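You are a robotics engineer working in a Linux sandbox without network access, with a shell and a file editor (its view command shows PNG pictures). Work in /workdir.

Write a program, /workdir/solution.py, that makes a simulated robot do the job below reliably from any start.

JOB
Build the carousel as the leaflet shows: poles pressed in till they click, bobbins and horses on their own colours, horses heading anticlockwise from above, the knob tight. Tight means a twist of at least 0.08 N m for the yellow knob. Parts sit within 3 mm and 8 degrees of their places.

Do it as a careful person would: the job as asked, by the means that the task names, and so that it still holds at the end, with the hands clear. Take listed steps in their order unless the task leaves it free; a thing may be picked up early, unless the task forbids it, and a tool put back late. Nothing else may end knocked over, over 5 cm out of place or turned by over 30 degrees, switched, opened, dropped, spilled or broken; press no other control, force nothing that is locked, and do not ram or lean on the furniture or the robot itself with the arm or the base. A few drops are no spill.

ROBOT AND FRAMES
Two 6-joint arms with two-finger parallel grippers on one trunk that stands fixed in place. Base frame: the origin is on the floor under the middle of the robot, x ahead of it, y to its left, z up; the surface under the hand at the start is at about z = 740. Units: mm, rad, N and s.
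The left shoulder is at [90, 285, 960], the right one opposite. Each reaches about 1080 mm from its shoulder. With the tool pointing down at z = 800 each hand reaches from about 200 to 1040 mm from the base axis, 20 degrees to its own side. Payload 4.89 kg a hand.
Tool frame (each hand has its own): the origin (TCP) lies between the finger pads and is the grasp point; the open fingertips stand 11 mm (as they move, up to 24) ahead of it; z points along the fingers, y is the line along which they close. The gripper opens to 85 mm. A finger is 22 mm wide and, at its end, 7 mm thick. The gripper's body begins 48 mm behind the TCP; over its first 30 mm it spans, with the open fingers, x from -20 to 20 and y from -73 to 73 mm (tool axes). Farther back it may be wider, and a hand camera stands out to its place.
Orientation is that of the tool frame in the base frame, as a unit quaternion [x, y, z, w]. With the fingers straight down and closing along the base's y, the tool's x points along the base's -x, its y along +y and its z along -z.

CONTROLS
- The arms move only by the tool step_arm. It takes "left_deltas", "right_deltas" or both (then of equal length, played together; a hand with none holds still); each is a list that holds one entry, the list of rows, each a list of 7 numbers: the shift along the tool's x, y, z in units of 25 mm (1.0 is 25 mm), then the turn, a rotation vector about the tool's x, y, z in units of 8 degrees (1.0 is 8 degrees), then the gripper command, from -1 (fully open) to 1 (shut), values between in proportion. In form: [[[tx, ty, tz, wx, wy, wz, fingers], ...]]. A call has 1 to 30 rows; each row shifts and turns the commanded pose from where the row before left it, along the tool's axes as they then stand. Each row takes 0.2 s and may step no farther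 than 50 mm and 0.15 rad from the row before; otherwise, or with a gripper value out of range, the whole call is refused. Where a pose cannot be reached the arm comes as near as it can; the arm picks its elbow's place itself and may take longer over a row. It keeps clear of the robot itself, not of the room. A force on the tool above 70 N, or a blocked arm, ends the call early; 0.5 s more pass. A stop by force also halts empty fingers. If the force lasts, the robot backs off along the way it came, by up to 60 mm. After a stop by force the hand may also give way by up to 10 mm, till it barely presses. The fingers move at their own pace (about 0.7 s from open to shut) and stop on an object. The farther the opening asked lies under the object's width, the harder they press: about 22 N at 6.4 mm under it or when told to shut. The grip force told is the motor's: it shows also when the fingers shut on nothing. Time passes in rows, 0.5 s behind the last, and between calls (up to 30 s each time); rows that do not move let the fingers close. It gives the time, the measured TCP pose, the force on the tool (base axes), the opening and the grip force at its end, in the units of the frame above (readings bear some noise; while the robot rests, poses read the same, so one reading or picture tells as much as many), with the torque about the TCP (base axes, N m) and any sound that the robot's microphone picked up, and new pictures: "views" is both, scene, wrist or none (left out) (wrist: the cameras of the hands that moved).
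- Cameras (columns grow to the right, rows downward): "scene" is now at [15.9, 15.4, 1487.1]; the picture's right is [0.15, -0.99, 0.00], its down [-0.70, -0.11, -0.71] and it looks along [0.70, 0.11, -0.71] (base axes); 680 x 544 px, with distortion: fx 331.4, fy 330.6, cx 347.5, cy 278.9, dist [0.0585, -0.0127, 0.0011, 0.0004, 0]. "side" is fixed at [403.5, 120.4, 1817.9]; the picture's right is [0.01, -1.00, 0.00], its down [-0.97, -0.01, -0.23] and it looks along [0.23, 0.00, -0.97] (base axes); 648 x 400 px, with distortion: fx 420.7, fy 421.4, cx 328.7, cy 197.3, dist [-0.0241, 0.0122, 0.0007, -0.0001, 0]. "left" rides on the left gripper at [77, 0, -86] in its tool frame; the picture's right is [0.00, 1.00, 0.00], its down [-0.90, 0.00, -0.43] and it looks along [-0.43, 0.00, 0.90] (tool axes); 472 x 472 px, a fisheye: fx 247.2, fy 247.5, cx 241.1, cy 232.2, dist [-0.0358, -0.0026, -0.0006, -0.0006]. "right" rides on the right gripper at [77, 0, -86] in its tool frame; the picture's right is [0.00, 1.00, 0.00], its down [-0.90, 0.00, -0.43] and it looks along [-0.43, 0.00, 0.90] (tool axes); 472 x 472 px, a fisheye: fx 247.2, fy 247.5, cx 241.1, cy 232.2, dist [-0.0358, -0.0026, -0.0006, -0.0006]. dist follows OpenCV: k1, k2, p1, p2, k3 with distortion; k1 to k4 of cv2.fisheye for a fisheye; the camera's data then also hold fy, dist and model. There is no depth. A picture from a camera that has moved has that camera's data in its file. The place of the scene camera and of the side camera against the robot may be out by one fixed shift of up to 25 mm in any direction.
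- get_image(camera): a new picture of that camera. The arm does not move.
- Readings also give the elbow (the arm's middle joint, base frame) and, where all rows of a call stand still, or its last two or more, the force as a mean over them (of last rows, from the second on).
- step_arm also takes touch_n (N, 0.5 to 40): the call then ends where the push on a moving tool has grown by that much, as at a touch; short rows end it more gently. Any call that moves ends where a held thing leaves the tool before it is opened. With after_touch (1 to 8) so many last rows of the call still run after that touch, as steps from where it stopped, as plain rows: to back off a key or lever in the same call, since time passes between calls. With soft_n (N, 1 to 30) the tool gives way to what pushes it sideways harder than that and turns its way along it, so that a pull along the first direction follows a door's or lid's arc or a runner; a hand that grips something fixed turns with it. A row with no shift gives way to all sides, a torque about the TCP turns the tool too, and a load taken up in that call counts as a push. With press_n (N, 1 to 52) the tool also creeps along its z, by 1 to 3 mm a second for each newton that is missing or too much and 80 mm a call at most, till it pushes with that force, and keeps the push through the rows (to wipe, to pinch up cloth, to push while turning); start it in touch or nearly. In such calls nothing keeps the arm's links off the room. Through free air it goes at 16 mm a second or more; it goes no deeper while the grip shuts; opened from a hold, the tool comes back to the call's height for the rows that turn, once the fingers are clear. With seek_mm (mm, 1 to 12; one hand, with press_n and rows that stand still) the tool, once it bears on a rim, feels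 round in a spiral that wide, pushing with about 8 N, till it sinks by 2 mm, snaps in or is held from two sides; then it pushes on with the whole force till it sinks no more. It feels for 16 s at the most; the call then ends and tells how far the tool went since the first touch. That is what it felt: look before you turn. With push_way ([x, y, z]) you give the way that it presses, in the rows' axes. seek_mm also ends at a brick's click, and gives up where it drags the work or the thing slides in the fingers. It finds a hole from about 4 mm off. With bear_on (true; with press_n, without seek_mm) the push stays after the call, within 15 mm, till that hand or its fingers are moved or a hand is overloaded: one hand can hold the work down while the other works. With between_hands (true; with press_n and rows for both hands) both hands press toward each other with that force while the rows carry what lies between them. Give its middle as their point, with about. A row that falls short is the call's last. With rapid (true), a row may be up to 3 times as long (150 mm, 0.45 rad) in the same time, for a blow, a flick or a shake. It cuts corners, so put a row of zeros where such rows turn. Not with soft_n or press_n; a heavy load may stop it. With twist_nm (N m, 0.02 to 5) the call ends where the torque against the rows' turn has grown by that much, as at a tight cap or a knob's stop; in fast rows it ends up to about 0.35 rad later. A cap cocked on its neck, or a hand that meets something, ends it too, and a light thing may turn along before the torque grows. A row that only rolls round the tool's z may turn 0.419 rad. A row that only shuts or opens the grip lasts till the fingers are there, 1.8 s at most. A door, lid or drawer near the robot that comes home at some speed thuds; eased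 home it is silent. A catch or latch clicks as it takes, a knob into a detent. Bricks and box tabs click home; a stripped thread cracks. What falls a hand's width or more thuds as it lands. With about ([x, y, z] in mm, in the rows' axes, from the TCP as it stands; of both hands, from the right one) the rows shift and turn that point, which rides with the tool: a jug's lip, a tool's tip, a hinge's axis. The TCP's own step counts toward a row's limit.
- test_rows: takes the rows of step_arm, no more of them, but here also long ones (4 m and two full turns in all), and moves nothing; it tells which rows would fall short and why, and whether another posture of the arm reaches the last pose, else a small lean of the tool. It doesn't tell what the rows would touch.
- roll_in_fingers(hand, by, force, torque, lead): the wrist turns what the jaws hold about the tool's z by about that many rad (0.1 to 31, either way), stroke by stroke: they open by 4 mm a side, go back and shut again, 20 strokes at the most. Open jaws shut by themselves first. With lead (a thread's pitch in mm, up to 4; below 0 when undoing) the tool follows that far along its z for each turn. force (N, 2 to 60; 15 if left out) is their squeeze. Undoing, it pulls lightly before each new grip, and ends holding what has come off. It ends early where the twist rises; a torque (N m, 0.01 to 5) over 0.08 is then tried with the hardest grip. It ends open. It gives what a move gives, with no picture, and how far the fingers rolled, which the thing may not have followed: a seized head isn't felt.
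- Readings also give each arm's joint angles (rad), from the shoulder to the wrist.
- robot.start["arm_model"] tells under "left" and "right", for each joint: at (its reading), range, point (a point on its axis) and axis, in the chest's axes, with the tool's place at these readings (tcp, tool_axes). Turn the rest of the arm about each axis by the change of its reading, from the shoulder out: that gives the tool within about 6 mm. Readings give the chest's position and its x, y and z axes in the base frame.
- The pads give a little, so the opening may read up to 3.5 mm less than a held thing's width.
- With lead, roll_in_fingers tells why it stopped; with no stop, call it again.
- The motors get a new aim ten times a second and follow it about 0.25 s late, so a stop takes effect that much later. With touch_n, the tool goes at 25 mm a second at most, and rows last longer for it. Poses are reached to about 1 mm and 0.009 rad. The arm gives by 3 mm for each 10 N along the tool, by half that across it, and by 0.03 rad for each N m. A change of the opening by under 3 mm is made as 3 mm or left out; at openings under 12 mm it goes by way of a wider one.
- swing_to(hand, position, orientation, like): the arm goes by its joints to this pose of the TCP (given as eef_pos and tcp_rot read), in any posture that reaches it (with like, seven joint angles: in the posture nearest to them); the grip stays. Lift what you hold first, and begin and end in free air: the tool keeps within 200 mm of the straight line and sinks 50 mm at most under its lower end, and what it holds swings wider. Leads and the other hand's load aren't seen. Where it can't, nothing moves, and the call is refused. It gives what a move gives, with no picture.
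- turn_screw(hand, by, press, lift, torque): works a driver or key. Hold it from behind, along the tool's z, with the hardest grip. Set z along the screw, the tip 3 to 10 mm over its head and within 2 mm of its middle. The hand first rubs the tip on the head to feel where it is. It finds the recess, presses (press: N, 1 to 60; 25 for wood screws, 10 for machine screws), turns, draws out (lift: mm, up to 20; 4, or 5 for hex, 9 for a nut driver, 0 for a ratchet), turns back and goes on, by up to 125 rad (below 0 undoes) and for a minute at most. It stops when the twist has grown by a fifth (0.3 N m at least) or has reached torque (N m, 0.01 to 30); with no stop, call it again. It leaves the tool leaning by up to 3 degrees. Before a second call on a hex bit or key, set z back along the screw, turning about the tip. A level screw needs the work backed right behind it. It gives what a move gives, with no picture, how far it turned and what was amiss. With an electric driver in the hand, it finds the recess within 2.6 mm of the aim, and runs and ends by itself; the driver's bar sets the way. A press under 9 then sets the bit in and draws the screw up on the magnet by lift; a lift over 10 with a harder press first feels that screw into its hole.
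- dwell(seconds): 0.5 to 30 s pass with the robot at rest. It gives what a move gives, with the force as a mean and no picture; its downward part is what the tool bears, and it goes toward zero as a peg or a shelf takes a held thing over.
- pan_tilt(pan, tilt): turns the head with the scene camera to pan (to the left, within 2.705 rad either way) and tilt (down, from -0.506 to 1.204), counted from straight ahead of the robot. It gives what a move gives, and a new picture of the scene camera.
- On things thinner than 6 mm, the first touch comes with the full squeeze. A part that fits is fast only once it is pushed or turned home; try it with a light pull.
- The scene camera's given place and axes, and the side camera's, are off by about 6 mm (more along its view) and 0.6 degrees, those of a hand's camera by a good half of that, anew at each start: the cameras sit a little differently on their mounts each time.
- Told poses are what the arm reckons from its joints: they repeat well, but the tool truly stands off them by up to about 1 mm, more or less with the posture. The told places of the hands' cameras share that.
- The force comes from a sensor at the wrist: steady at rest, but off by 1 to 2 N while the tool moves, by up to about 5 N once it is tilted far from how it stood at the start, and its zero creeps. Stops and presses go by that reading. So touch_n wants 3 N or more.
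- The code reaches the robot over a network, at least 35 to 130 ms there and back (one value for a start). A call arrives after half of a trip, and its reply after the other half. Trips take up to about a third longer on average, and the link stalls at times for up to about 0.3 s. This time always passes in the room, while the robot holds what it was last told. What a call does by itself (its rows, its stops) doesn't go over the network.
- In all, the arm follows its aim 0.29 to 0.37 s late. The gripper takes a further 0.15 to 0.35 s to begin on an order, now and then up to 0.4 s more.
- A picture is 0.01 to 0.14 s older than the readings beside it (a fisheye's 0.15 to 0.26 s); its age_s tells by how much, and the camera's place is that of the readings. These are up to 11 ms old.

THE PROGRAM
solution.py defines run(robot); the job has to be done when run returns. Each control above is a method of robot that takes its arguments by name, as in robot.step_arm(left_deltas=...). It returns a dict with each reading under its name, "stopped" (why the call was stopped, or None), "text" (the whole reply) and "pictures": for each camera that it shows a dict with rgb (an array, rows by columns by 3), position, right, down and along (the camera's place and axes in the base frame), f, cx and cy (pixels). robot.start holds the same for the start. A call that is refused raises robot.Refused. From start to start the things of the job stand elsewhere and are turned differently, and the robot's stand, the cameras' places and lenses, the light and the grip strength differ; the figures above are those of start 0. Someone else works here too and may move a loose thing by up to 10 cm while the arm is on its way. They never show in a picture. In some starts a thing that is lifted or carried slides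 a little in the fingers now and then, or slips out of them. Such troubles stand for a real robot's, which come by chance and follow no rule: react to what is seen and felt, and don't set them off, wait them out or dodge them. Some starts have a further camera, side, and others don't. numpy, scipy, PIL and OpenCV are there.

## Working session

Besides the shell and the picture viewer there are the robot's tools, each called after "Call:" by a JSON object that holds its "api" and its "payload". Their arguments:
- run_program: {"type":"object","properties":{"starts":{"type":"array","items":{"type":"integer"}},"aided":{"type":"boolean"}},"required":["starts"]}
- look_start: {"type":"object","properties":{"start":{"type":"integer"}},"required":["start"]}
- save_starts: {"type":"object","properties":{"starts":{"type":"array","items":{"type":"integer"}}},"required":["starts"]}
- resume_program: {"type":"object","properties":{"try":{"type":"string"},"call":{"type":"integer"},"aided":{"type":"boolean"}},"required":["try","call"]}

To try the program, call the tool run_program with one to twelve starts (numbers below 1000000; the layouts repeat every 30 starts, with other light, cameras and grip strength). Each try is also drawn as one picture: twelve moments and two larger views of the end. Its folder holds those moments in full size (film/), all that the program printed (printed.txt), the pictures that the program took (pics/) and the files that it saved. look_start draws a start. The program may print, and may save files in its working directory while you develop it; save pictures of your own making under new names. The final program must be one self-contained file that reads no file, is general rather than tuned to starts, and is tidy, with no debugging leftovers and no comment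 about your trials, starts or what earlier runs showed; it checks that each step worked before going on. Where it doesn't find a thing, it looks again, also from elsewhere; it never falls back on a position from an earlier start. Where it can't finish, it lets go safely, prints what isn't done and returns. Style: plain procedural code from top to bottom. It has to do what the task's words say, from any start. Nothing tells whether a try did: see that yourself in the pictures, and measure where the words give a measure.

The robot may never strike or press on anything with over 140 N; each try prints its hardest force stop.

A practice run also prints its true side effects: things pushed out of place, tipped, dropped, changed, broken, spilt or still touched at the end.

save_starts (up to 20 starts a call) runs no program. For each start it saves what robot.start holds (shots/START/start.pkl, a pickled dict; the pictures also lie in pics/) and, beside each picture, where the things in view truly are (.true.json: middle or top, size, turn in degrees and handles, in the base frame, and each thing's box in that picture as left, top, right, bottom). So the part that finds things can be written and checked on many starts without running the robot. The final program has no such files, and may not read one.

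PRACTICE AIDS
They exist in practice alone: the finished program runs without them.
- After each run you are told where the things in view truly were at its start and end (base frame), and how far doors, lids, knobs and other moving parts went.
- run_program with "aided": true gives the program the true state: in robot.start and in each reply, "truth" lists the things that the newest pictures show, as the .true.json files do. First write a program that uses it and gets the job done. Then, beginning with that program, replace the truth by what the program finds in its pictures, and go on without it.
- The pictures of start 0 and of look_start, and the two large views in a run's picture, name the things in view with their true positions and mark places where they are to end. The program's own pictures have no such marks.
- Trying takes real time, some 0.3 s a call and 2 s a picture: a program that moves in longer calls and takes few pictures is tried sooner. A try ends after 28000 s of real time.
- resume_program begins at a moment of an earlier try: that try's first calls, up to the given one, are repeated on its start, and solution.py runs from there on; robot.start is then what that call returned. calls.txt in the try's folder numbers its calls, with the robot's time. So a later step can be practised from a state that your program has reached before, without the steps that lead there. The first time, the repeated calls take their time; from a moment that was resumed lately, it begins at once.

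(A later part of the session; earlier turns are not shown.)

Call:
{"api": "run_program", "payload": {"starts": [6005,6306,6607,6908,7209,7510,7811,8112,8413,8714]}}

```text
start 6005: the program ran to its end; ended at 1675 s after 736 calls; force stops 0; side effects: none; picture: runs/038_start6005/film.png
truly, at the start (base frame, mm): carousel foot middle [776.0, -150.0, 853.0], turned 178.0 degrees; carousel turntable middle [675.0, 84.0, 758.0], turned -69.0 degrees; centre column middle [437.0, 62.0, 792.0], turned -176.0 degrees; red bobbin middle [560.0, -236.0, 750.0], turned 0.0 degrees; red horse middle [460.0, -46.0, 769.0], turned 86.0 degrees; yellow bobbin middle [499.0, -381.0, 761.0], turned 163.0 degrees; yellow horse middle [434.0, 367.0, 769.0], turned 49.0 degrees; green bobbin middle [438.0, -440.0, 753.0], turned 111.0 degrees; green horse middle [696.0, 344.0, 769.0], turned -173.0 degrees; purple bobbin middle [474.0, -499.0, 758.0], turned 28.0 degrees; purple horse middle [573.0, -173.0, 769.0], turned -149.0 degrees; orange bobbin middle [427.0, -362.0, 755.0], turned 135.0 degrees; orange horse middle [485.0, 191.0, 769.0], turned -179.0 degrees; striped canopy middle [691.0, -357.0, 766.0], turned -93.0 degrees; white pole middle [588.0, -520.0, 805.0], turned -102.0 degrees; white pole middle [625.0, -528.0, 805.0], turned -102.0 degrees
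truly, at the end (base frame, mm): carousel foot middle [777.0, -148.0, 853.0], turned 177.0 degrees; carousel turntable middle [777.0, -148.0, 777.0], turned -72.0 degrees; centre column middle [777.0, -148.0, 848.0], turned 152.0 degrees; red bobbin middle [710.0, -170.0, 795.0], turned 39.0 degrees; red horse middle [711.0, -172.0, 821.0], turned -73.0 degrees; yellow bobbin middle [777.0, -219.0, 806.0], turned -130.0 degrees; yellow horse middle [778.0, -218.0, 843.0], turned 2.0 degrees; green bobbin middle [843.0, -170.0, 798.0], turned 144.0 degrees; green horse middle [844.0, -168.0, 827.0], turned 73.0 degrees; purple bobbin middle [819.0, -93.0, 803.0], turned 73.0 degrees; purple horse middle [817.0, -90.0, 837.0], turned 143.0 degrees; orange bobbin middle [736.0, -92.0, 801.0], turned 135.0 degrees; orange horse middle [734.0, -93.0, 832.0], turned -144.0 degrees; striped canopy middle [777.0, -148.0, 926.0], turned 178.0 degrees; white pole middle [710.0, -169.0, 832.0], turned -42.0 degrees; white pole middle [776.0, -218.0, 832.0], turned -50.0 degrees
Trying again: the green horse is not quite where it was.
The carousel is built.

start 6306: the program ran to its end; ended at 1676 s after 701 calls; force stops 0; side effects: none; picture: runs/038_start6306/film.png
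truly, at the start (base frame, mm): carousel foot middle [625.0, 89.0, 853.0], turned -92.0 degrees; carousel turntable middle [686.0, 291.0, 758.0], turned 90.0 degrees; centre column middle [467.0, 484.0, 792.0], turned 98.0 degrees; red bobbin middle [485.0, 194.0, 750.0], turned -91.0 degrees; red horse middle [532.0, 236.0, 769.0], turned -110.0 degrees; yellow bobbin middle [777.0, -297.0, 761.0], turned 70.0 degrees; yellow horse middle [418.0, 62.0, 769.0], turned -164.0 degrees; green bobbin middle [434.0, -286.0, 753.0], turned -38.0 degrees; green horse middle [579.0, 512.0, 769.0], turned -34.0 degrees; purple bobbin middle [413.0, -40.0, 758.0], turned -105.0 degrees; purple horse middle [800.0, 115.0, 769.0], turned -108.0 degrees; orange bobbin middle [422.0, -83.0, 755.0], turned 29.0 degrees; orange horse middle [737.0, 497.0, 769.0], turned 79.0 degrees; striped canopy middle [643.0, -130.0, 766.0], turned -95.0 degrees; white pole middle [510.0, -302.0, 805.0], turned -87.0 degrees; white pole middle [548.0, -300.0, 805.0], turned -87.0 degrees
truly, at the end (base frame, mm): carousel foot middle [625.0, 89.0, 853.0], turned -92.0 degrees; carousel turntable middle [625.0, 89.0, 777.0], turned -153.0 degrees; centre column middle [625.0, 89.0, 848.0], turned 48.0 degrees; red bobbin middle [593.0, 152.0, 795.0], turned -113.0 degrees; red horse middle [592.0, 151.0, 821.0], turned -152.0 degrees; yellow bobbin middle [556.0, 78.0, 806.0], turned 117.0 degrees; yellow horse middle [556.0, 75.0, 843.0], turned -81.0 degrees; green bobbin middle [614.0, 20.0, 798.0], turned 1.0 degrees; green horse middle [617.0, 19.0, 827.0], turned -10.0 degrees; purple bobbin middle [687.0, 57.0, 803.0], turned -126.0 degrees; purple horse middle [688.0, 59.0, 837.0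], turned 65.0 degrees; orange bobbin middle [674.0, 138.0, 801.0], turned 57.0 degrees; orange horse middle [673.0, 140.0, 832.0], turned 137.0 degrees; striped canopy middle [625.0, 89.0, 926.0], turned -123.0 degrees; white pole middle [594.0, 152.0, 832.0], turned -22.0 degrees; white pole middle [556.0, 78.0, 832.0], turned -51.0 degrees
The carousel is built.

start 6607: the program ran to its end; ended at 1723 s after 752 calls; force stops 0; side effects: none; picture: runs/038_start6607/film.png
truly, at the start (base frame, mm): carousel foot middle [645.0, -87.0, 853.0], turned -89.0 degrees; carousel turntable middle [724.0, 149.0, 758.0], turned 86.0 degrees; centre column middle [578.0, 186.0, 792.0], turned 124.0 degrees; red bobbin middle [534.0, -301.0, 750.0], turned -141.0 degrees; red horse middle [525.0, 78.0, 769.0], turned -16.0 degrees; yellow bobbin middle [578.0, -504.0, 761.0], turned -135.0 degrees; yellow horse middle [867.0, -108.0, 769.0], turned 166.0 degrees; green bobbin middle [548.0, -418.0, 753.0], turned -89.0 degrees; green horse middle [592.0, 288.0, 769.0], turned 164.0 degrees; purple bobbin middle [549.0, -224.0, 758.0], turned 36.0 degrees; purple horse middle [496.0, 203.0, 769.0], turned -7.0 degrees; orange bobbin middle [547.0, -553.0, 755.0], turned 85.0 degrees; orange horse middle [511.0, -144.0, 769.0], turned 129.0 degrees; striped canopy middle [686.0, -312.0, 766.0], turned -176.0 degrees; white pole middle [637.0, -521.0, 805.0], turned -81.0 degrees; white pole middle [675.0, -515.0, 805.0], turned -81.0 degrees
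truly, at the end (base frame, mm): carousel foot middle [645.0, -87.0, 853.0], turned -89.0 degrees; carousel turntable middle [645.0, -87.0, 777.0], turned -142.0 degrees; centre column middle [645.0, -87.0, 848.0], turned 110.0 degrees; red bobbin middle [602.0, -31.0, 795.0], turned -147.0 degrees; red horse middle [600.0, -33.0, 821.0], turned -145.0 degrees; yellow bobbin middle [579.0, -111.0, 806.0], turned -88.0 degrees; yellow horse middle [580.0, -113.0, 843.0], turned -70.0 degrees; green bobbin middle [647.0, -156.0, 798.0], turned -60.0 degrees; green horse middle [649.0, -157.0, 827.0], turned 1.0 degrees; purple bobbin middle [711.0, -107.0, 803.0], turned 72.0 degrees; purple horse middle [713.0, -104.0, 837.0], turned 73.0 degrees; orange bobbin middle [684.0, -29.0, 801.0], turned 168.0 degrees; orange horse middle [682.0, -28.0, 832.0], turned 146.0 degrees; striped canopy middle [645.0, -87.0, 926.0], turned 128.0 degrees; white pole middle [602.0, -32.0, 832.0], turned -12.0 degrees; white pole middle [579.0, -111.0, 832.0], turned -40.0 degrees
The carousel is built.

start 6908: the program ran to its end; ended at 2300 s after 1022 calls; force stops 0; side effects: none; picture: runs/038_start6908/film.png
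truly, at the start (base frame, mm): carousel foot middle [784.0, -90.0, 853.0], turned 84.0 degrees; carousel turntable middle [789.0, 121.0, 758.0], turned -90.0 degrees; centre column middle [678.0, 289.0, 792.0], turned -98.0 degrees; red bobbin middle [598.0, -312.0, 750.0], turned 27.0 degrees; red horse middle [877.0, 302.0, 769.0], turned 81.0 degrees; yellow bobbin middle [584.0, -355.0, 761.0], turned -92.0 degrees; yellow horse middle [558.0, -30.0, 769.0], turned -117.0 degrees; green bobbin middle [644.0, -95.0, 753.0], turned 24.0 degrees; green horse middle [585.0, 283.0, 769.0], turned -80.0 degrees; purple bobbin middle [555.0, -540.0, 758.0], turned 128.0 degrees; purple horse middle [626.0, 386.0, 769.0], turned 129.0 degrees; orange bobbin middle [558.0, -121.0, 755.0], turned 15.0 degrees; orange horse middle [560.0, 183.0, 769.0], turned 65.0 degrees; striped canopy middle [804.0, -308.0, 766.0], turned -83.0 degrees; white pole middle [661.0, -467.0, 805.0], turned -100.0 degrees; white pole middle [699.0, -474.0, 805.0], turned -100.0 degrees
truly, at the end (base frame, mm): carousel foot middle [785.0, -89.0, 853.0], turned 84.0 degrees; carousel turntable middle [785.0, -89.0, 777.0], turned -74.0 degrees; centre column middle [786.0, -89.0, 848.0], turned -149.0 degrees; red bobbin middle [718.0, -108.0, 795.0], turned 21.0 degrees; red horse middle [719.0, -111.0, 821.0], turned -72.0 degrees; yellow bobbin middle [783.0, -159.0, 806.0], turned -45.0 degrees; yellow horse middle [785.0, -159.0, 843.0], turned 0.0 degrees; green bobbin middle [852.0, -113.0, 798.0], turned 14.0 degrees; green horse middle [852.0, -111.0, 827.0], turned 73.0 degrees; purple bobbin middle [828.0, -33.0, 803.0], turned 166.0 degrees; purple horse middle [827.0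, -32.0, 837.0], turned 143.0 degrees; orange bobbin middle [745.0, -32.0, 801.0], turned 28.0 degrees; orange horse middle [744.0, -32.0, 832.0], turned -146.0 degrees; striped canopy middle [786.0, -89.0, 926.0], turned -124.0 degrees; white pole middle [718.0, -109.0, 832.0], turned -44.0 degrees; white pole middle [783.0, -159.0, 832.0], turned -27.0 degrees
Trying again: the column slid in the fingers.
Trying again: not where it was: column.
Trying again: the red horse slipped out of the fingers.
Trying again: the green horse slipped out of the fingers.
Trying again: the green horse slipped out of the fingers.
Trying again: neither hand can put the green horse on.
Trying again: the green horse slipped out of the fingers.
Trying again: not where it was: green horse.
Trying again: not where it was: knob.
The carousel is built.

start 7209: the program ran to its end; ended at 2318 s after 997 calls; force stops 0; side effects: none; picture: runs/038_start7209/film.png
truly, at the start (base frame, mm): carousel foot middle [703.0, 5.0, 853.0], turned -86.0 degrees; carousel turntable middle [692.0, 234.0, 758.0], turned -81.0 degrees; centre column middle [593.0, 433.0, 792.0], turned -37.0 degrees; red bobbin middle [469.0, -196.0, 750.0], turned 10.0 degrees; red horse middle [522.0, 266.0, 770.0], turned 8.0 degrees; yellow bobbin middle [557.0, -190.0, 761.0], turned -22.0 degrees; yellow horse middle [567.0, -96.0, 769.0], turned -65.0 degrees; green bobbin middle [567.0, -459.0, 753.0], turned 99.0 degrees; green horse middle [494.0, 428.0, 769.0], turned 129.0 degrees; purple bobbin middle [489.0, -78.0, 758.0], turned 102.0 degrees; purple horse middle [491.0, 89.0, 769.0], turned 60.0 degrees; orange bobbin middle [713.0, -514.0, 755.0], turned 51.0 degrees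; orange horse middle [452.0, 263.0, 769.0], turned 85.0 degrees; striped canopy middle [789.0, -251.0, 766.0], turned 81.0 degrees; white pole middle [614.0, -420.0, 805.0], turned -90.0 degrees; white pole middle [652.0, -420.0, 805.0], turned -90.0 degrees
truly, at the end (base frame, mm): carousel foot middle [704.0, 6.0, 853.0], turned -86.0 degrees; carousel turntable middle [704.0, 5.0, 777.0], turned -72.0 degrees; centre column middle [704.0, 5.0, 848.0], turned -63.0 degrees; red bobbin middle [638.0, -16.0, 795.0], turned 17.0 degrees; red horse middle [638.0, -18.0, 821.0], turned -71.0 degrees; yellow bobbin middle [704.0, -65.0, 806.0], turned 18.0 degrees; yellow horse middle [706.0, -64.0, 843.0], turned 2.0 degrees; green bobbin middle [770.0, -15.0, 798.0], turned 139.0 degrees; green horse middle [771.0, -14.0, 827.0], turned 73.0 degrees; purple bobbin middle [745.0, 62.0, 803.0], turned 68.0 degrees; purple horse middle [742.0, 64.0, 837.0], turned 144.0 degrees; orange bobbin middle [662.0, 62.0, 801.0], turned 52.0 degrees; orange horse middle [661.0, 61.0, 832.0], turned -142.0 degrees; striped canopy middle [704.0, 5.0, 926.0], turned 18.0 degrees; white pole middle [637.0, -17.0, 832.0], turned -42.0 degrees; white pole middle [704.0, -65.0, 832.0], turned -50.0 degrees
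Trying again: the purple bobbin slipped out of the fingers.
Trying again: the green horse slipped out of the fingers.
Trying again: not where it was: green horse.
Trying again: neither hand can put the green horse on.
Trying again: not where it was: green horse.
Trying again: the orange horse slipped out of the fingers.
Trying again: the orange horse is not quite where it was.
Trying again: the orange horse slipped out of the fingers.
Trying again: the yellow horse slid in the fingers.
The carousel is built.

start 7510: the program ran to its end; ended at 1733 s after 735 calls; force stops 0; side effects: none; picture: runs/038_start7510/film.png
truly, at the start (base frame, mm): carousel foot middle [728.0, -140.0, 853.0], turned -91.0 degrees; carousel turntable middle [774.0, 114.0, 758.0], turned -71.0 degrees; centre column middle [764.0, 366.0, 792.0], turned 161.0 degrees; red bobbin middle [521.0, -94.0, 750.0], turned 115.0 degrees; red horse middle [556.0, 304.0, 769.0], turned -45.0 degrees; yellow bobbin middle [743.0, -626.0, 761.0], turned 99.0 degrees; yellow horse middle [547.0, 210.0, 769.0], turned 101.0 degrees; green bobbin middle [597.0, -192.0, 753.0], turned 145.0 degrees; green horse middle [641.0, 272.0, 769.0], turned -179.0 degrees; purple bobbin middle [575.0, -488.0, 758.0], turned -16.0 degrees; purple horse middle [533.0, 110.0, 769.0], turned -143.0 degrees; orange bobbin middle [642.0, -414.0, 755.0], turned 72.0 degrees; orange horse middle [798.0, 283.0, 769.0], turned 27.0 degrees; striped canopy middle [845.0, -353.0, 766.0], turned -8.0 degrees; white pole middle [664.0, -520.0, 805.0], turned -90.0 degrees; white pole middle [702.0, -520.0, 805.0], turned -90.0 degrees
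truly, at the end (base frame, mm): carousel foot middle [709.0, -195.0, 853.0], turned -103.0 degrees; carousel turntable middle [709.0, -196.0, 777.0], turned -56.0 degrees; centre column middle [709.0, -195.0, 848.0], turned 101.0 degrees; red bobbin middle [651.0, -235.0, 795.0], turned 104.0 degrees; red horse middle [652.0, -236.0, 821.0], turned -55.0 degrees; yellow bobbin middle [729.0, -263.0, 806.0], turned 103.0 degrees; yellow horse middle [730.0, -262.0, 843.0], turned 18.0 degrees; green bobbin middle [779.0, -198.0, 798.0], turned 152.0 degrees; green horse middle [779.0, -195.0, 827.0], turned 87.0 degrees; purple bobbin middle [733.0, -129.0, 803.0], turned 36.0 degrees; purple horse middle [731.0, -130.0, 837.0], turned 160.0 degrees; orange bobbin middle [653.0, -152.0, 801.0], turned 86.0 degrees; orange horse middle [653.0, -154.0, 832.0], turned -126.0 degrees; striped canopy middle [710.0, -195.0, 926.0], turned -50.0 degrees; white pole middle [733.0, -130.0, 832.0], turned -70.0 degrees; white pole middle [654.0, -152.0, 832.0], turned -78.0 degrees
Trying again: not where it was: foot.
The carousel is built.

start 7811: the program ran to its end; ended at 1656 s after 718 calls; force stops 0; side effects: none; picture: runs/038_start7811/film.png
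truly, at the start (base frame, mm): carousel foot middle [620.0, -38.0, 853.0], turned -82.0 degrees; carousel turntable middle [606.0, 236.0, 758.0], turned -68.0 degrees; centre column middle [375.0, 388.0, 792.0], turned 136.0 degrees; red bobbin middle [367.0, -325.0, 750.0], turned -119.0 degrees; red horse middle [392.0, -69.0, 769.0], turned 105.0 degrees; yellow bobbin middle [429.0, -254.0, 761.0], turned -176.0 degrees; yellow horse middle [487.0, 3.0, 769.0], turned 92.0 degrees; green bobbin middle [429.0, -427.0, 753.0], turned -146.0 degrees; green horse middle [551.0, 484.0, 769.0], turned 11.0 degrees; purple bobbin middle [400.0, -161.0, 758.0], turned -80.0 degrees; purple horse middle [402.0, 54.0, 769.0], turned 70.0 degrees; orange bobbin middle [449.0, -213.0, 755.0], turned -167.0 degrees; orange horse middle [554.0, 409.0, 769.0], turned -22.0 degrees; striped canopy middle [620.0, -262.0, 766.0], turned -92.0 degrees; white pole middle [541.0, -456.0, 805.0], turned -92.0 degrees; white pole middle [579.0, -457.0, 805.0], turned -92.0 degrees
truly, at the end (base frame, mm): carousel foot middle [621.0, -37.0, 853.0], turned -82.0 degrees; carousel turntable middle [621.0, -38.0, 777.0], turned -66.0 degrees; centre column middle [621.0, -38.0, 848.0], turned 87.0 degrees; red bobbin middle [556.0, -66.0, 795.0], turned -76.0 degrees; red horse middle [558.0, -69.0, 821.0], turned -67.0 degrees; yellow bobbin middle [628.0, -107.0, 806.0], turned -157.0 degrees; yellow horse middle [631.0, -107.0, 843.0], turned 6.0 degrees; green bobbin middle [689.0, -53.0, 798.0], turned -81.0 degrees; green horse middle [690.0, -50.0, 827.0], turned 79.0 degrees; purple bobbin middle [656.0, 22.0, 803.0], turned -101.0 degrees; purple horse middle [655.0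, 24.0, 837.0], turned 150.0 degrees; orange bobbin middle [574.0, 15.0, 801.0], turned -144.0 degrees; orange horse middle [573.0, 13.0, 832.0], turned -139.0 degrees; striped canopy middle [622.0, -37.0, 926.0], turned -156.0 degrees; white pole middle [557.0, -66.0, 832.0], turned -36.0 degrees; white pole middle [628.0, -107.0, 832.0], turned -45.0 degrees
The carousel is built.

start 8112: the program ran to its end; ended at 1660 s after 713 calls; force stops 0; side effects: none; picture: runs/038_start8112/film.png
truly, at the start (base frame, mm): carousel foot middle [709.0, 10.0, 853.0], turned 91.0 degrees; carousel turntable middle [727.0, 213.0, 758.0], turned 1.0 degrees; centre column middle [837.0, 366.0, 792.0], turned 16.0 degrees; red bobbin middle [580.0, -84.0, 750.0], turned 11.0 degrees; red horse middle [510.0, 92.0, 769.0], turned 9.0 degrees; yellow bobbin middle [567.0, -458.0, 761.0], turned 132.0 degrees; yellow horse middle [562.0, -7.0, 769.0], turned -79.0 degrees; green bobbin middle [492.0, 154.0, 753.0], turned 167.0 degrees; green horse middle [702.0, 385.0, 769.0], turned -82.0 degrees; purple bobbin middle [539.0, -334.0, 758.0], turned 146.0 degrees; purple horse middle [522.0, -100.0, 769.0], turned 118.0 degrees; orange bobbin middle [600.0, -148.0, 755.0], turned -29.0 degrees; orange horse middle [588.0, 412.0, 769.0], turned -117.0 degrees; striped canopy middle [851.0, -206.0, 766.0], turned 98.0 degrees; white pole middle [662.0, -408.0, 805.0], turned -79.0 degrees; white pole middle [699.0, -400.0, 805.0], turned -79.0 degrees
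truly, at the end (base frame, mm): carousel foot middle [709.0, 10.0, 853.0], turned 82.0 degrees; carousel turntable middle [710.0, 10.0, 777.0], turned -9.0 degrees; centre column middle [710.0, 10.0, 848.0], turned -28.0 degrees; red bobbin middle [699.0, -59.0, 795.0], turned 19.0 degrees; red horse middle [701.0, -59.0, 821.0], turned -5.0 degrees; yellow bobbin middle [772.0, -21.0, 806.0], turned 143.0 degrees; yellow horse middle [772.0, -19.0, 843.0], turned 66.0 degrees; green bobbin middle [759.0, 60.0, 798.0], turned 142.0 degrees; green horse middle [757.0, 62.0, 827.0], turned 136.0 degrees; purple bobbin middle [678.0, 72.0, 803.0], turned 148.0 degrees; purple horse middle [675.0, 71.0, 837.0], turned -154.0 degrees; orange bobbin middle [640.0, -1.0, 801.0], turned 13.0 degrees; orange horse middle [641.0, -4.0, 832.0], turned -80.0 degrees; striped canopy middle [709.0, 10.0, 926.0], turned 53.0 degrees; white pole middle [772.0, -21.0, 832.0], turned -67.0 degrees; white pole middle [759.0, 60.0, 832.0], turned -55.0 degrees
The carousel is built.

start 8413: the program ran to its end; ended at 1614 s after 698 calls; force stops 0; side effects: none; picture: runs/038_start8413/film.png
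truly, at the start (base frame, mm): carousel foot middle [698.0, 15.0, 853.0], turned 3.0 degrees; carousel turntable middle [771.0, 280.0, 758.0], turned 173.0 degrees; centre column middle [833.0, 434.0, 792.0], turned -132.0 degrees; red bobbin middle [658.0, -135.0, 750.0], turned -64.0 degrees; red horse middle [620.0, 256.0, 769.0], turned 100.0 degrees; yellow bobbin middle [893.0, -320.0, 761.0], turned 167.0 degrees; yellow horse middle [681.0, 473.0, 769.0], turned 69.0 degrees; green bobbin middle [808.0, -221.0, 753.0], turned -154.0 degrees; green horse middle [569.0, 349.0, 769.0], turned 141.0 degrees; purple bobbin middle [677.0, -179.0, 758.0], turned 149.0 degrees; purple horse middle [553.0, 198.0, 769.0], turned -89.0 degrees; orange bobbin middle [548.0, 52.0, 755.0], turned -124.0 degrees; orange horse middle [549.0, 475.0, 769.0], turned -74.0 degrees; striped canopy middle [982.0, -85.0, 766.0], turned -123.0 degrees; white pole middle [665.0, -350.0, 805.0], turned -96.0 degrees; white pole middle [702.0, -354.0, 805.0], turned -96.0 degrees
truly, at the end (base frame, mm): carousel foot middle [699.0, 15.0, 853.0], turned 3.0 degrees; carousel turntable middle [699.0, 15.0, 777.0], turned 150.0 degrees; centre column middle [699.0, 15.0, 848.0], turned -165.0 degrees; red bobbin middle [735.0, 76.0, 795.0], turned -77.0 degrees; red horse middle [732.0, 76.0, 821.0], turned 150.0 degrees; yellow bobbin middle [652.0, 67.0, 806.0], turned 167.0 degrees; yellow horse middle [650.0, 66.0, 843.0], turned -140.0 degrees; green bobbin middle [635.0, -13.0, 798.0], turned -138.0 degrees; green horse middle [636.0, -16.0, 827.0], turned -67.0 degrees; purple bobbin middle [706.0, -55.0, 803.0], turned -175.0 degrees; purple horse middle [708.0, -55.0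, 837.0], turned 8.0 degrees; orange horse middle [769.0, 2.0, 832.0], turned 77.0 degrees; striped canopy middle [699.0, 15.0, 926.0], turned -121.0 degrees; white pole middle [734.0, 75.0, 832.0], turned -59.0 degrees; white pole middle [652.0, 67.0, 832.0], turned -89.0 degrees; white pole middle [635.0, -13.0, 832.0], turned -36.0 degrees
Trying again: not where it was: green bobbin.
The carousel is built.

start 8714: the program ran to its end; ended at 1925 s after 819 calls; force stops 0; side effects: none; picture: runs/038_start8714/film.png
truly, at the start (base frame, mm): carousel foot middle [803.0, -102.0, 853.0], turned -98.0 degrees; carousel turntable middle [764.0, 140.0, 758.0], turned -177.0 degrees; centre column middle [624.0, 225.0, 792.0], turned -84.0 degrees; red bobbin middle [759.0, -571.0, 750.0], turned -86.0 degrees; red horse middle [588.0, -143.0, 769.0], turned -173.0 degrees; yellow bobbin middle [628.0, -388.0, 761.0], turned -22.0 degrees; yellow horse middle [622.0, 59.0, 769.0], turned 105.0 degrees; green bobbin middle [648.0, -490.0, 753.0], turned -111.0 degrees; green horse middle [735.0, 402.0, 769.0], turned 178.0 degrees; purple bobbin middle [712.0, -366.0, 758.0], turned 176.0 degrees; purple horse middle [597.0, 346.0, 769.0], turned 131.0 degrees; orange bobbin middle [628.0, -314.0, 755.0], turned 9.0 degrees; orange horse middle [803.0, 346.0, 769.0], turned -87.0 degrees; striped canopy middle [853.0, -315.0, 766.0], turned -179.0 degrees; white pole middle [715.0, -467.0, 805.0], turned -88.0 degrees; white pole middle [753.0, -466.0, 805.0], turned -88.0 degrees
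truly, at the end (base frame, mm): carousel foot middle [812.0, -59.0, 853.0], turned -97.0 degrees; carousel turntable middle [812.0, -59.0, 777.0], turned -133.0 degrees; centre column middle [812.0, -59.0, 848.0], turned -103.0 degrees; red bobbin middle [760.0, -11.0, 795.0], turned -85.0 degrees; red horse middle [759.0, -13.0, 821.0], turned -133.0 degrees; yellow bobbin middle [751.0, -93.0, 806.0], turned 41.0 degrees; yellow horse middle [752.0, -96.0, 843.0], turned -61.0 degrees; green bobbin middle [826.0, -128.0, 798.0], turned -117.0 degrees; green horse middle [828.0, -127.0, 827.0], turned 12.0 degrees; purple bobbin middle [881.0, -67.0, 803.0], turned -92.0 degrees; purple horse middle [881.0, -65.0, 837.0], turned 86.0 degrees; orange bobbin middle [841.0, 4.0, 801.0], turned -9.0 degrees; orange horse middle [840.0, 5.0, 832.0], turned 157.0 degrees; striped canopy middle [812.0, -59.0, 926.0], turned 117.0 degrees; white pole middle [761.0, -11.0, 832.0], turned -83.0 degrees; white pole middle [751.0, -93.0, 832.0], turned -31.0 degrees
Trying again: the carousel does not stand as it did.
The carousel is built.
```

```bash
cd /workdir && cat src/[1-9]_*.py | cmp - solution.py && echo same; wc solution.py; ls -d runs/038_*; ls runs/038_*/film | head -30
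```

```text
same
 1841 11018 87185 solution.py
runs/038_start6005
runs/038_start6306
runs/038_start6607
runs/038_start6908
runs/038_start7209
runs/038_start7510
runs/038_start7811
runs/038_start8112
runs/038_start8413
runs/038_start8714
runs/038_start6005/film:
00_0s.png
01_33s.png
02_113s.png
03_178s.png
04_261s.png
05_367s.png
06_569s.png
07_795s.png
08_984s.png
09_1155s.png
10_1426s.png
11_1675s.png

runs/038_start6306/film:
00_0s.png
01_35s.png
02_120s.png
03_177s.png
04_274s.png
05_382s.png
06_597s.png
07_833s.png
08_1038s.png
09_1213s.png
10_1499s.png
11_1676s.png

runs/038_start6607/film:
00_0s.png
```

```bash
cd /workdir && python3 -c "
import glob,numpy as np
from PIL import Image,ImageDraw
ims=[]
for d in sorted(glob.glob('runs/038_start*')):
    f=sorted(glob.glob(d+'/film/*.png'))
    if not f: continue
    a=np.array(Image.open(f[-1]).convert('RGB'))[110:270,220:460]
    im=Image.fromarray(a).resize((480,320),Image.LANCZOS)
    ImageDraw.Draw(im).text((5,5),d[-4:],fill=(255,255,0))
    ims.append(im)
W=Image.new('RGB',(480*4,320*3))
for i,im in enumerate(ims): W.paste(im,(480*(i%4),320*(i//4)))
W.save('v.png')
"; grep -n "open(\|pickle\|truth\|imwrite\|\.save(" solution.py; for d in runs/038_start*; do tail -1 $d/printed.txt; done
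```

```text
The carousel is built.
The carousel is built.
The carousel is built.
The carousel is built.
The carousel is built.
The carousel is built.
The carousel is built.
The carousel is built.
The carousel is built.
The carousel is built.
```

View /workdir/v.png

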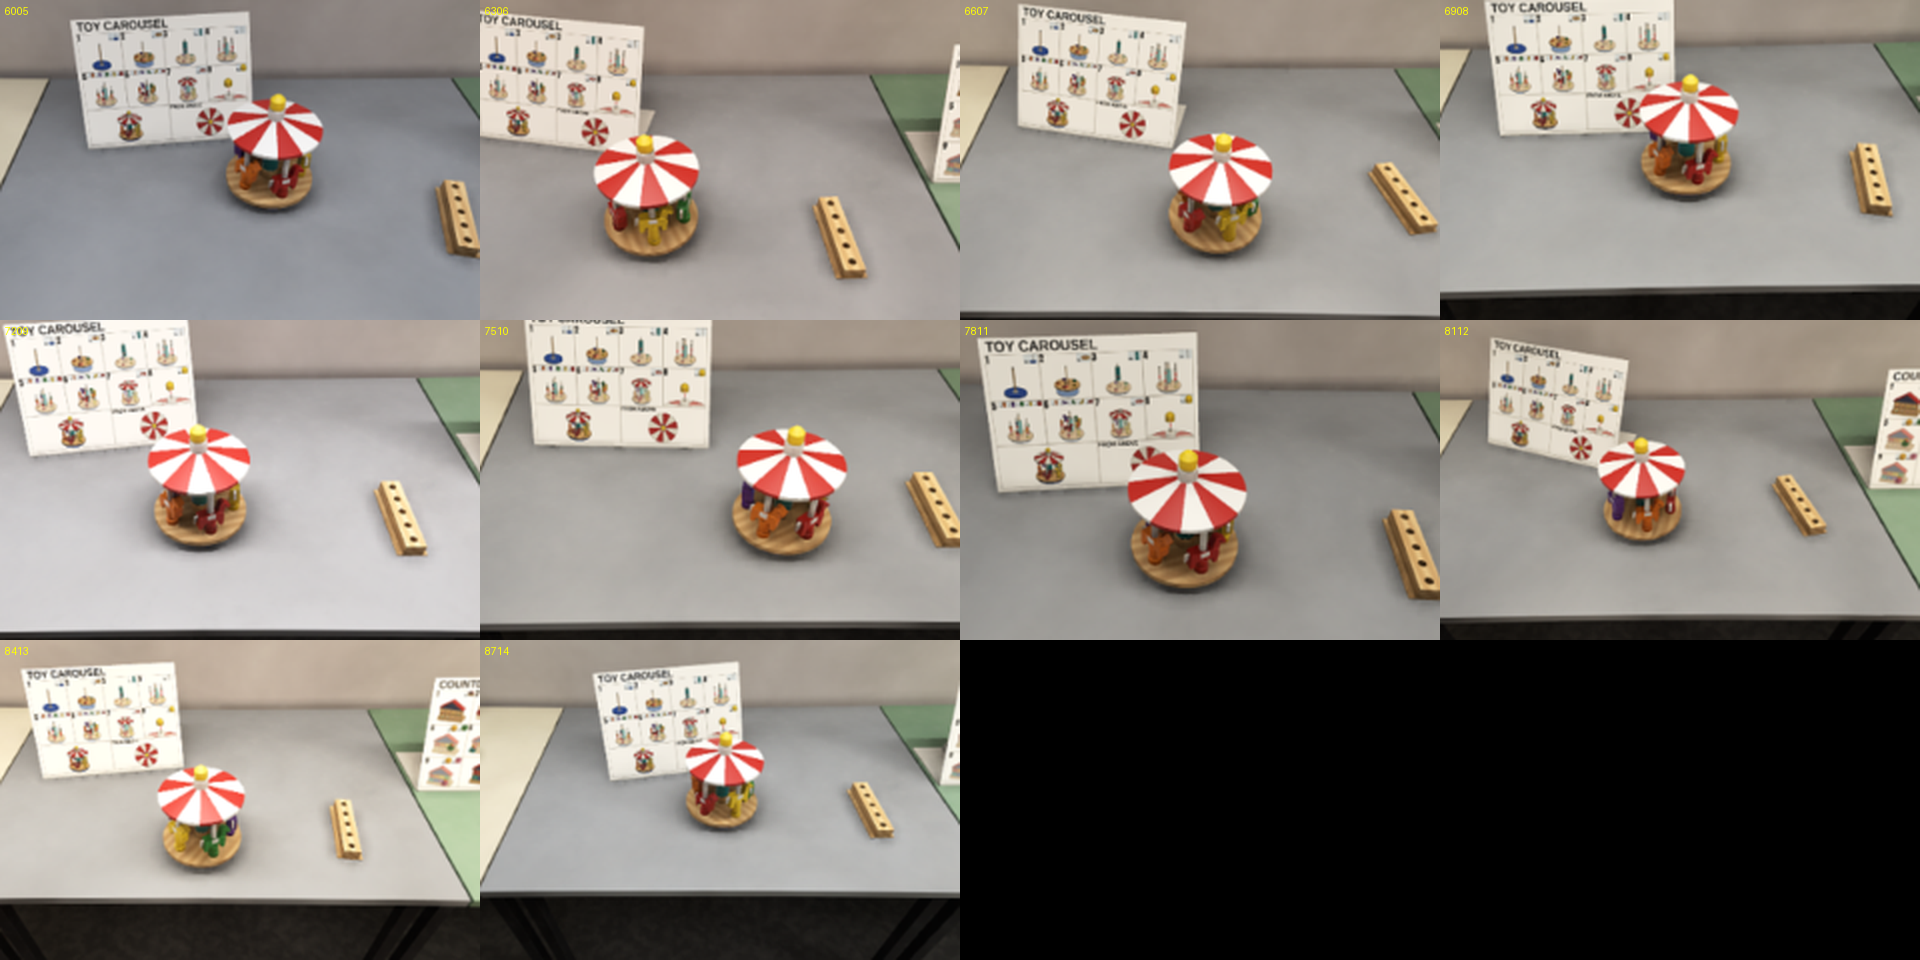

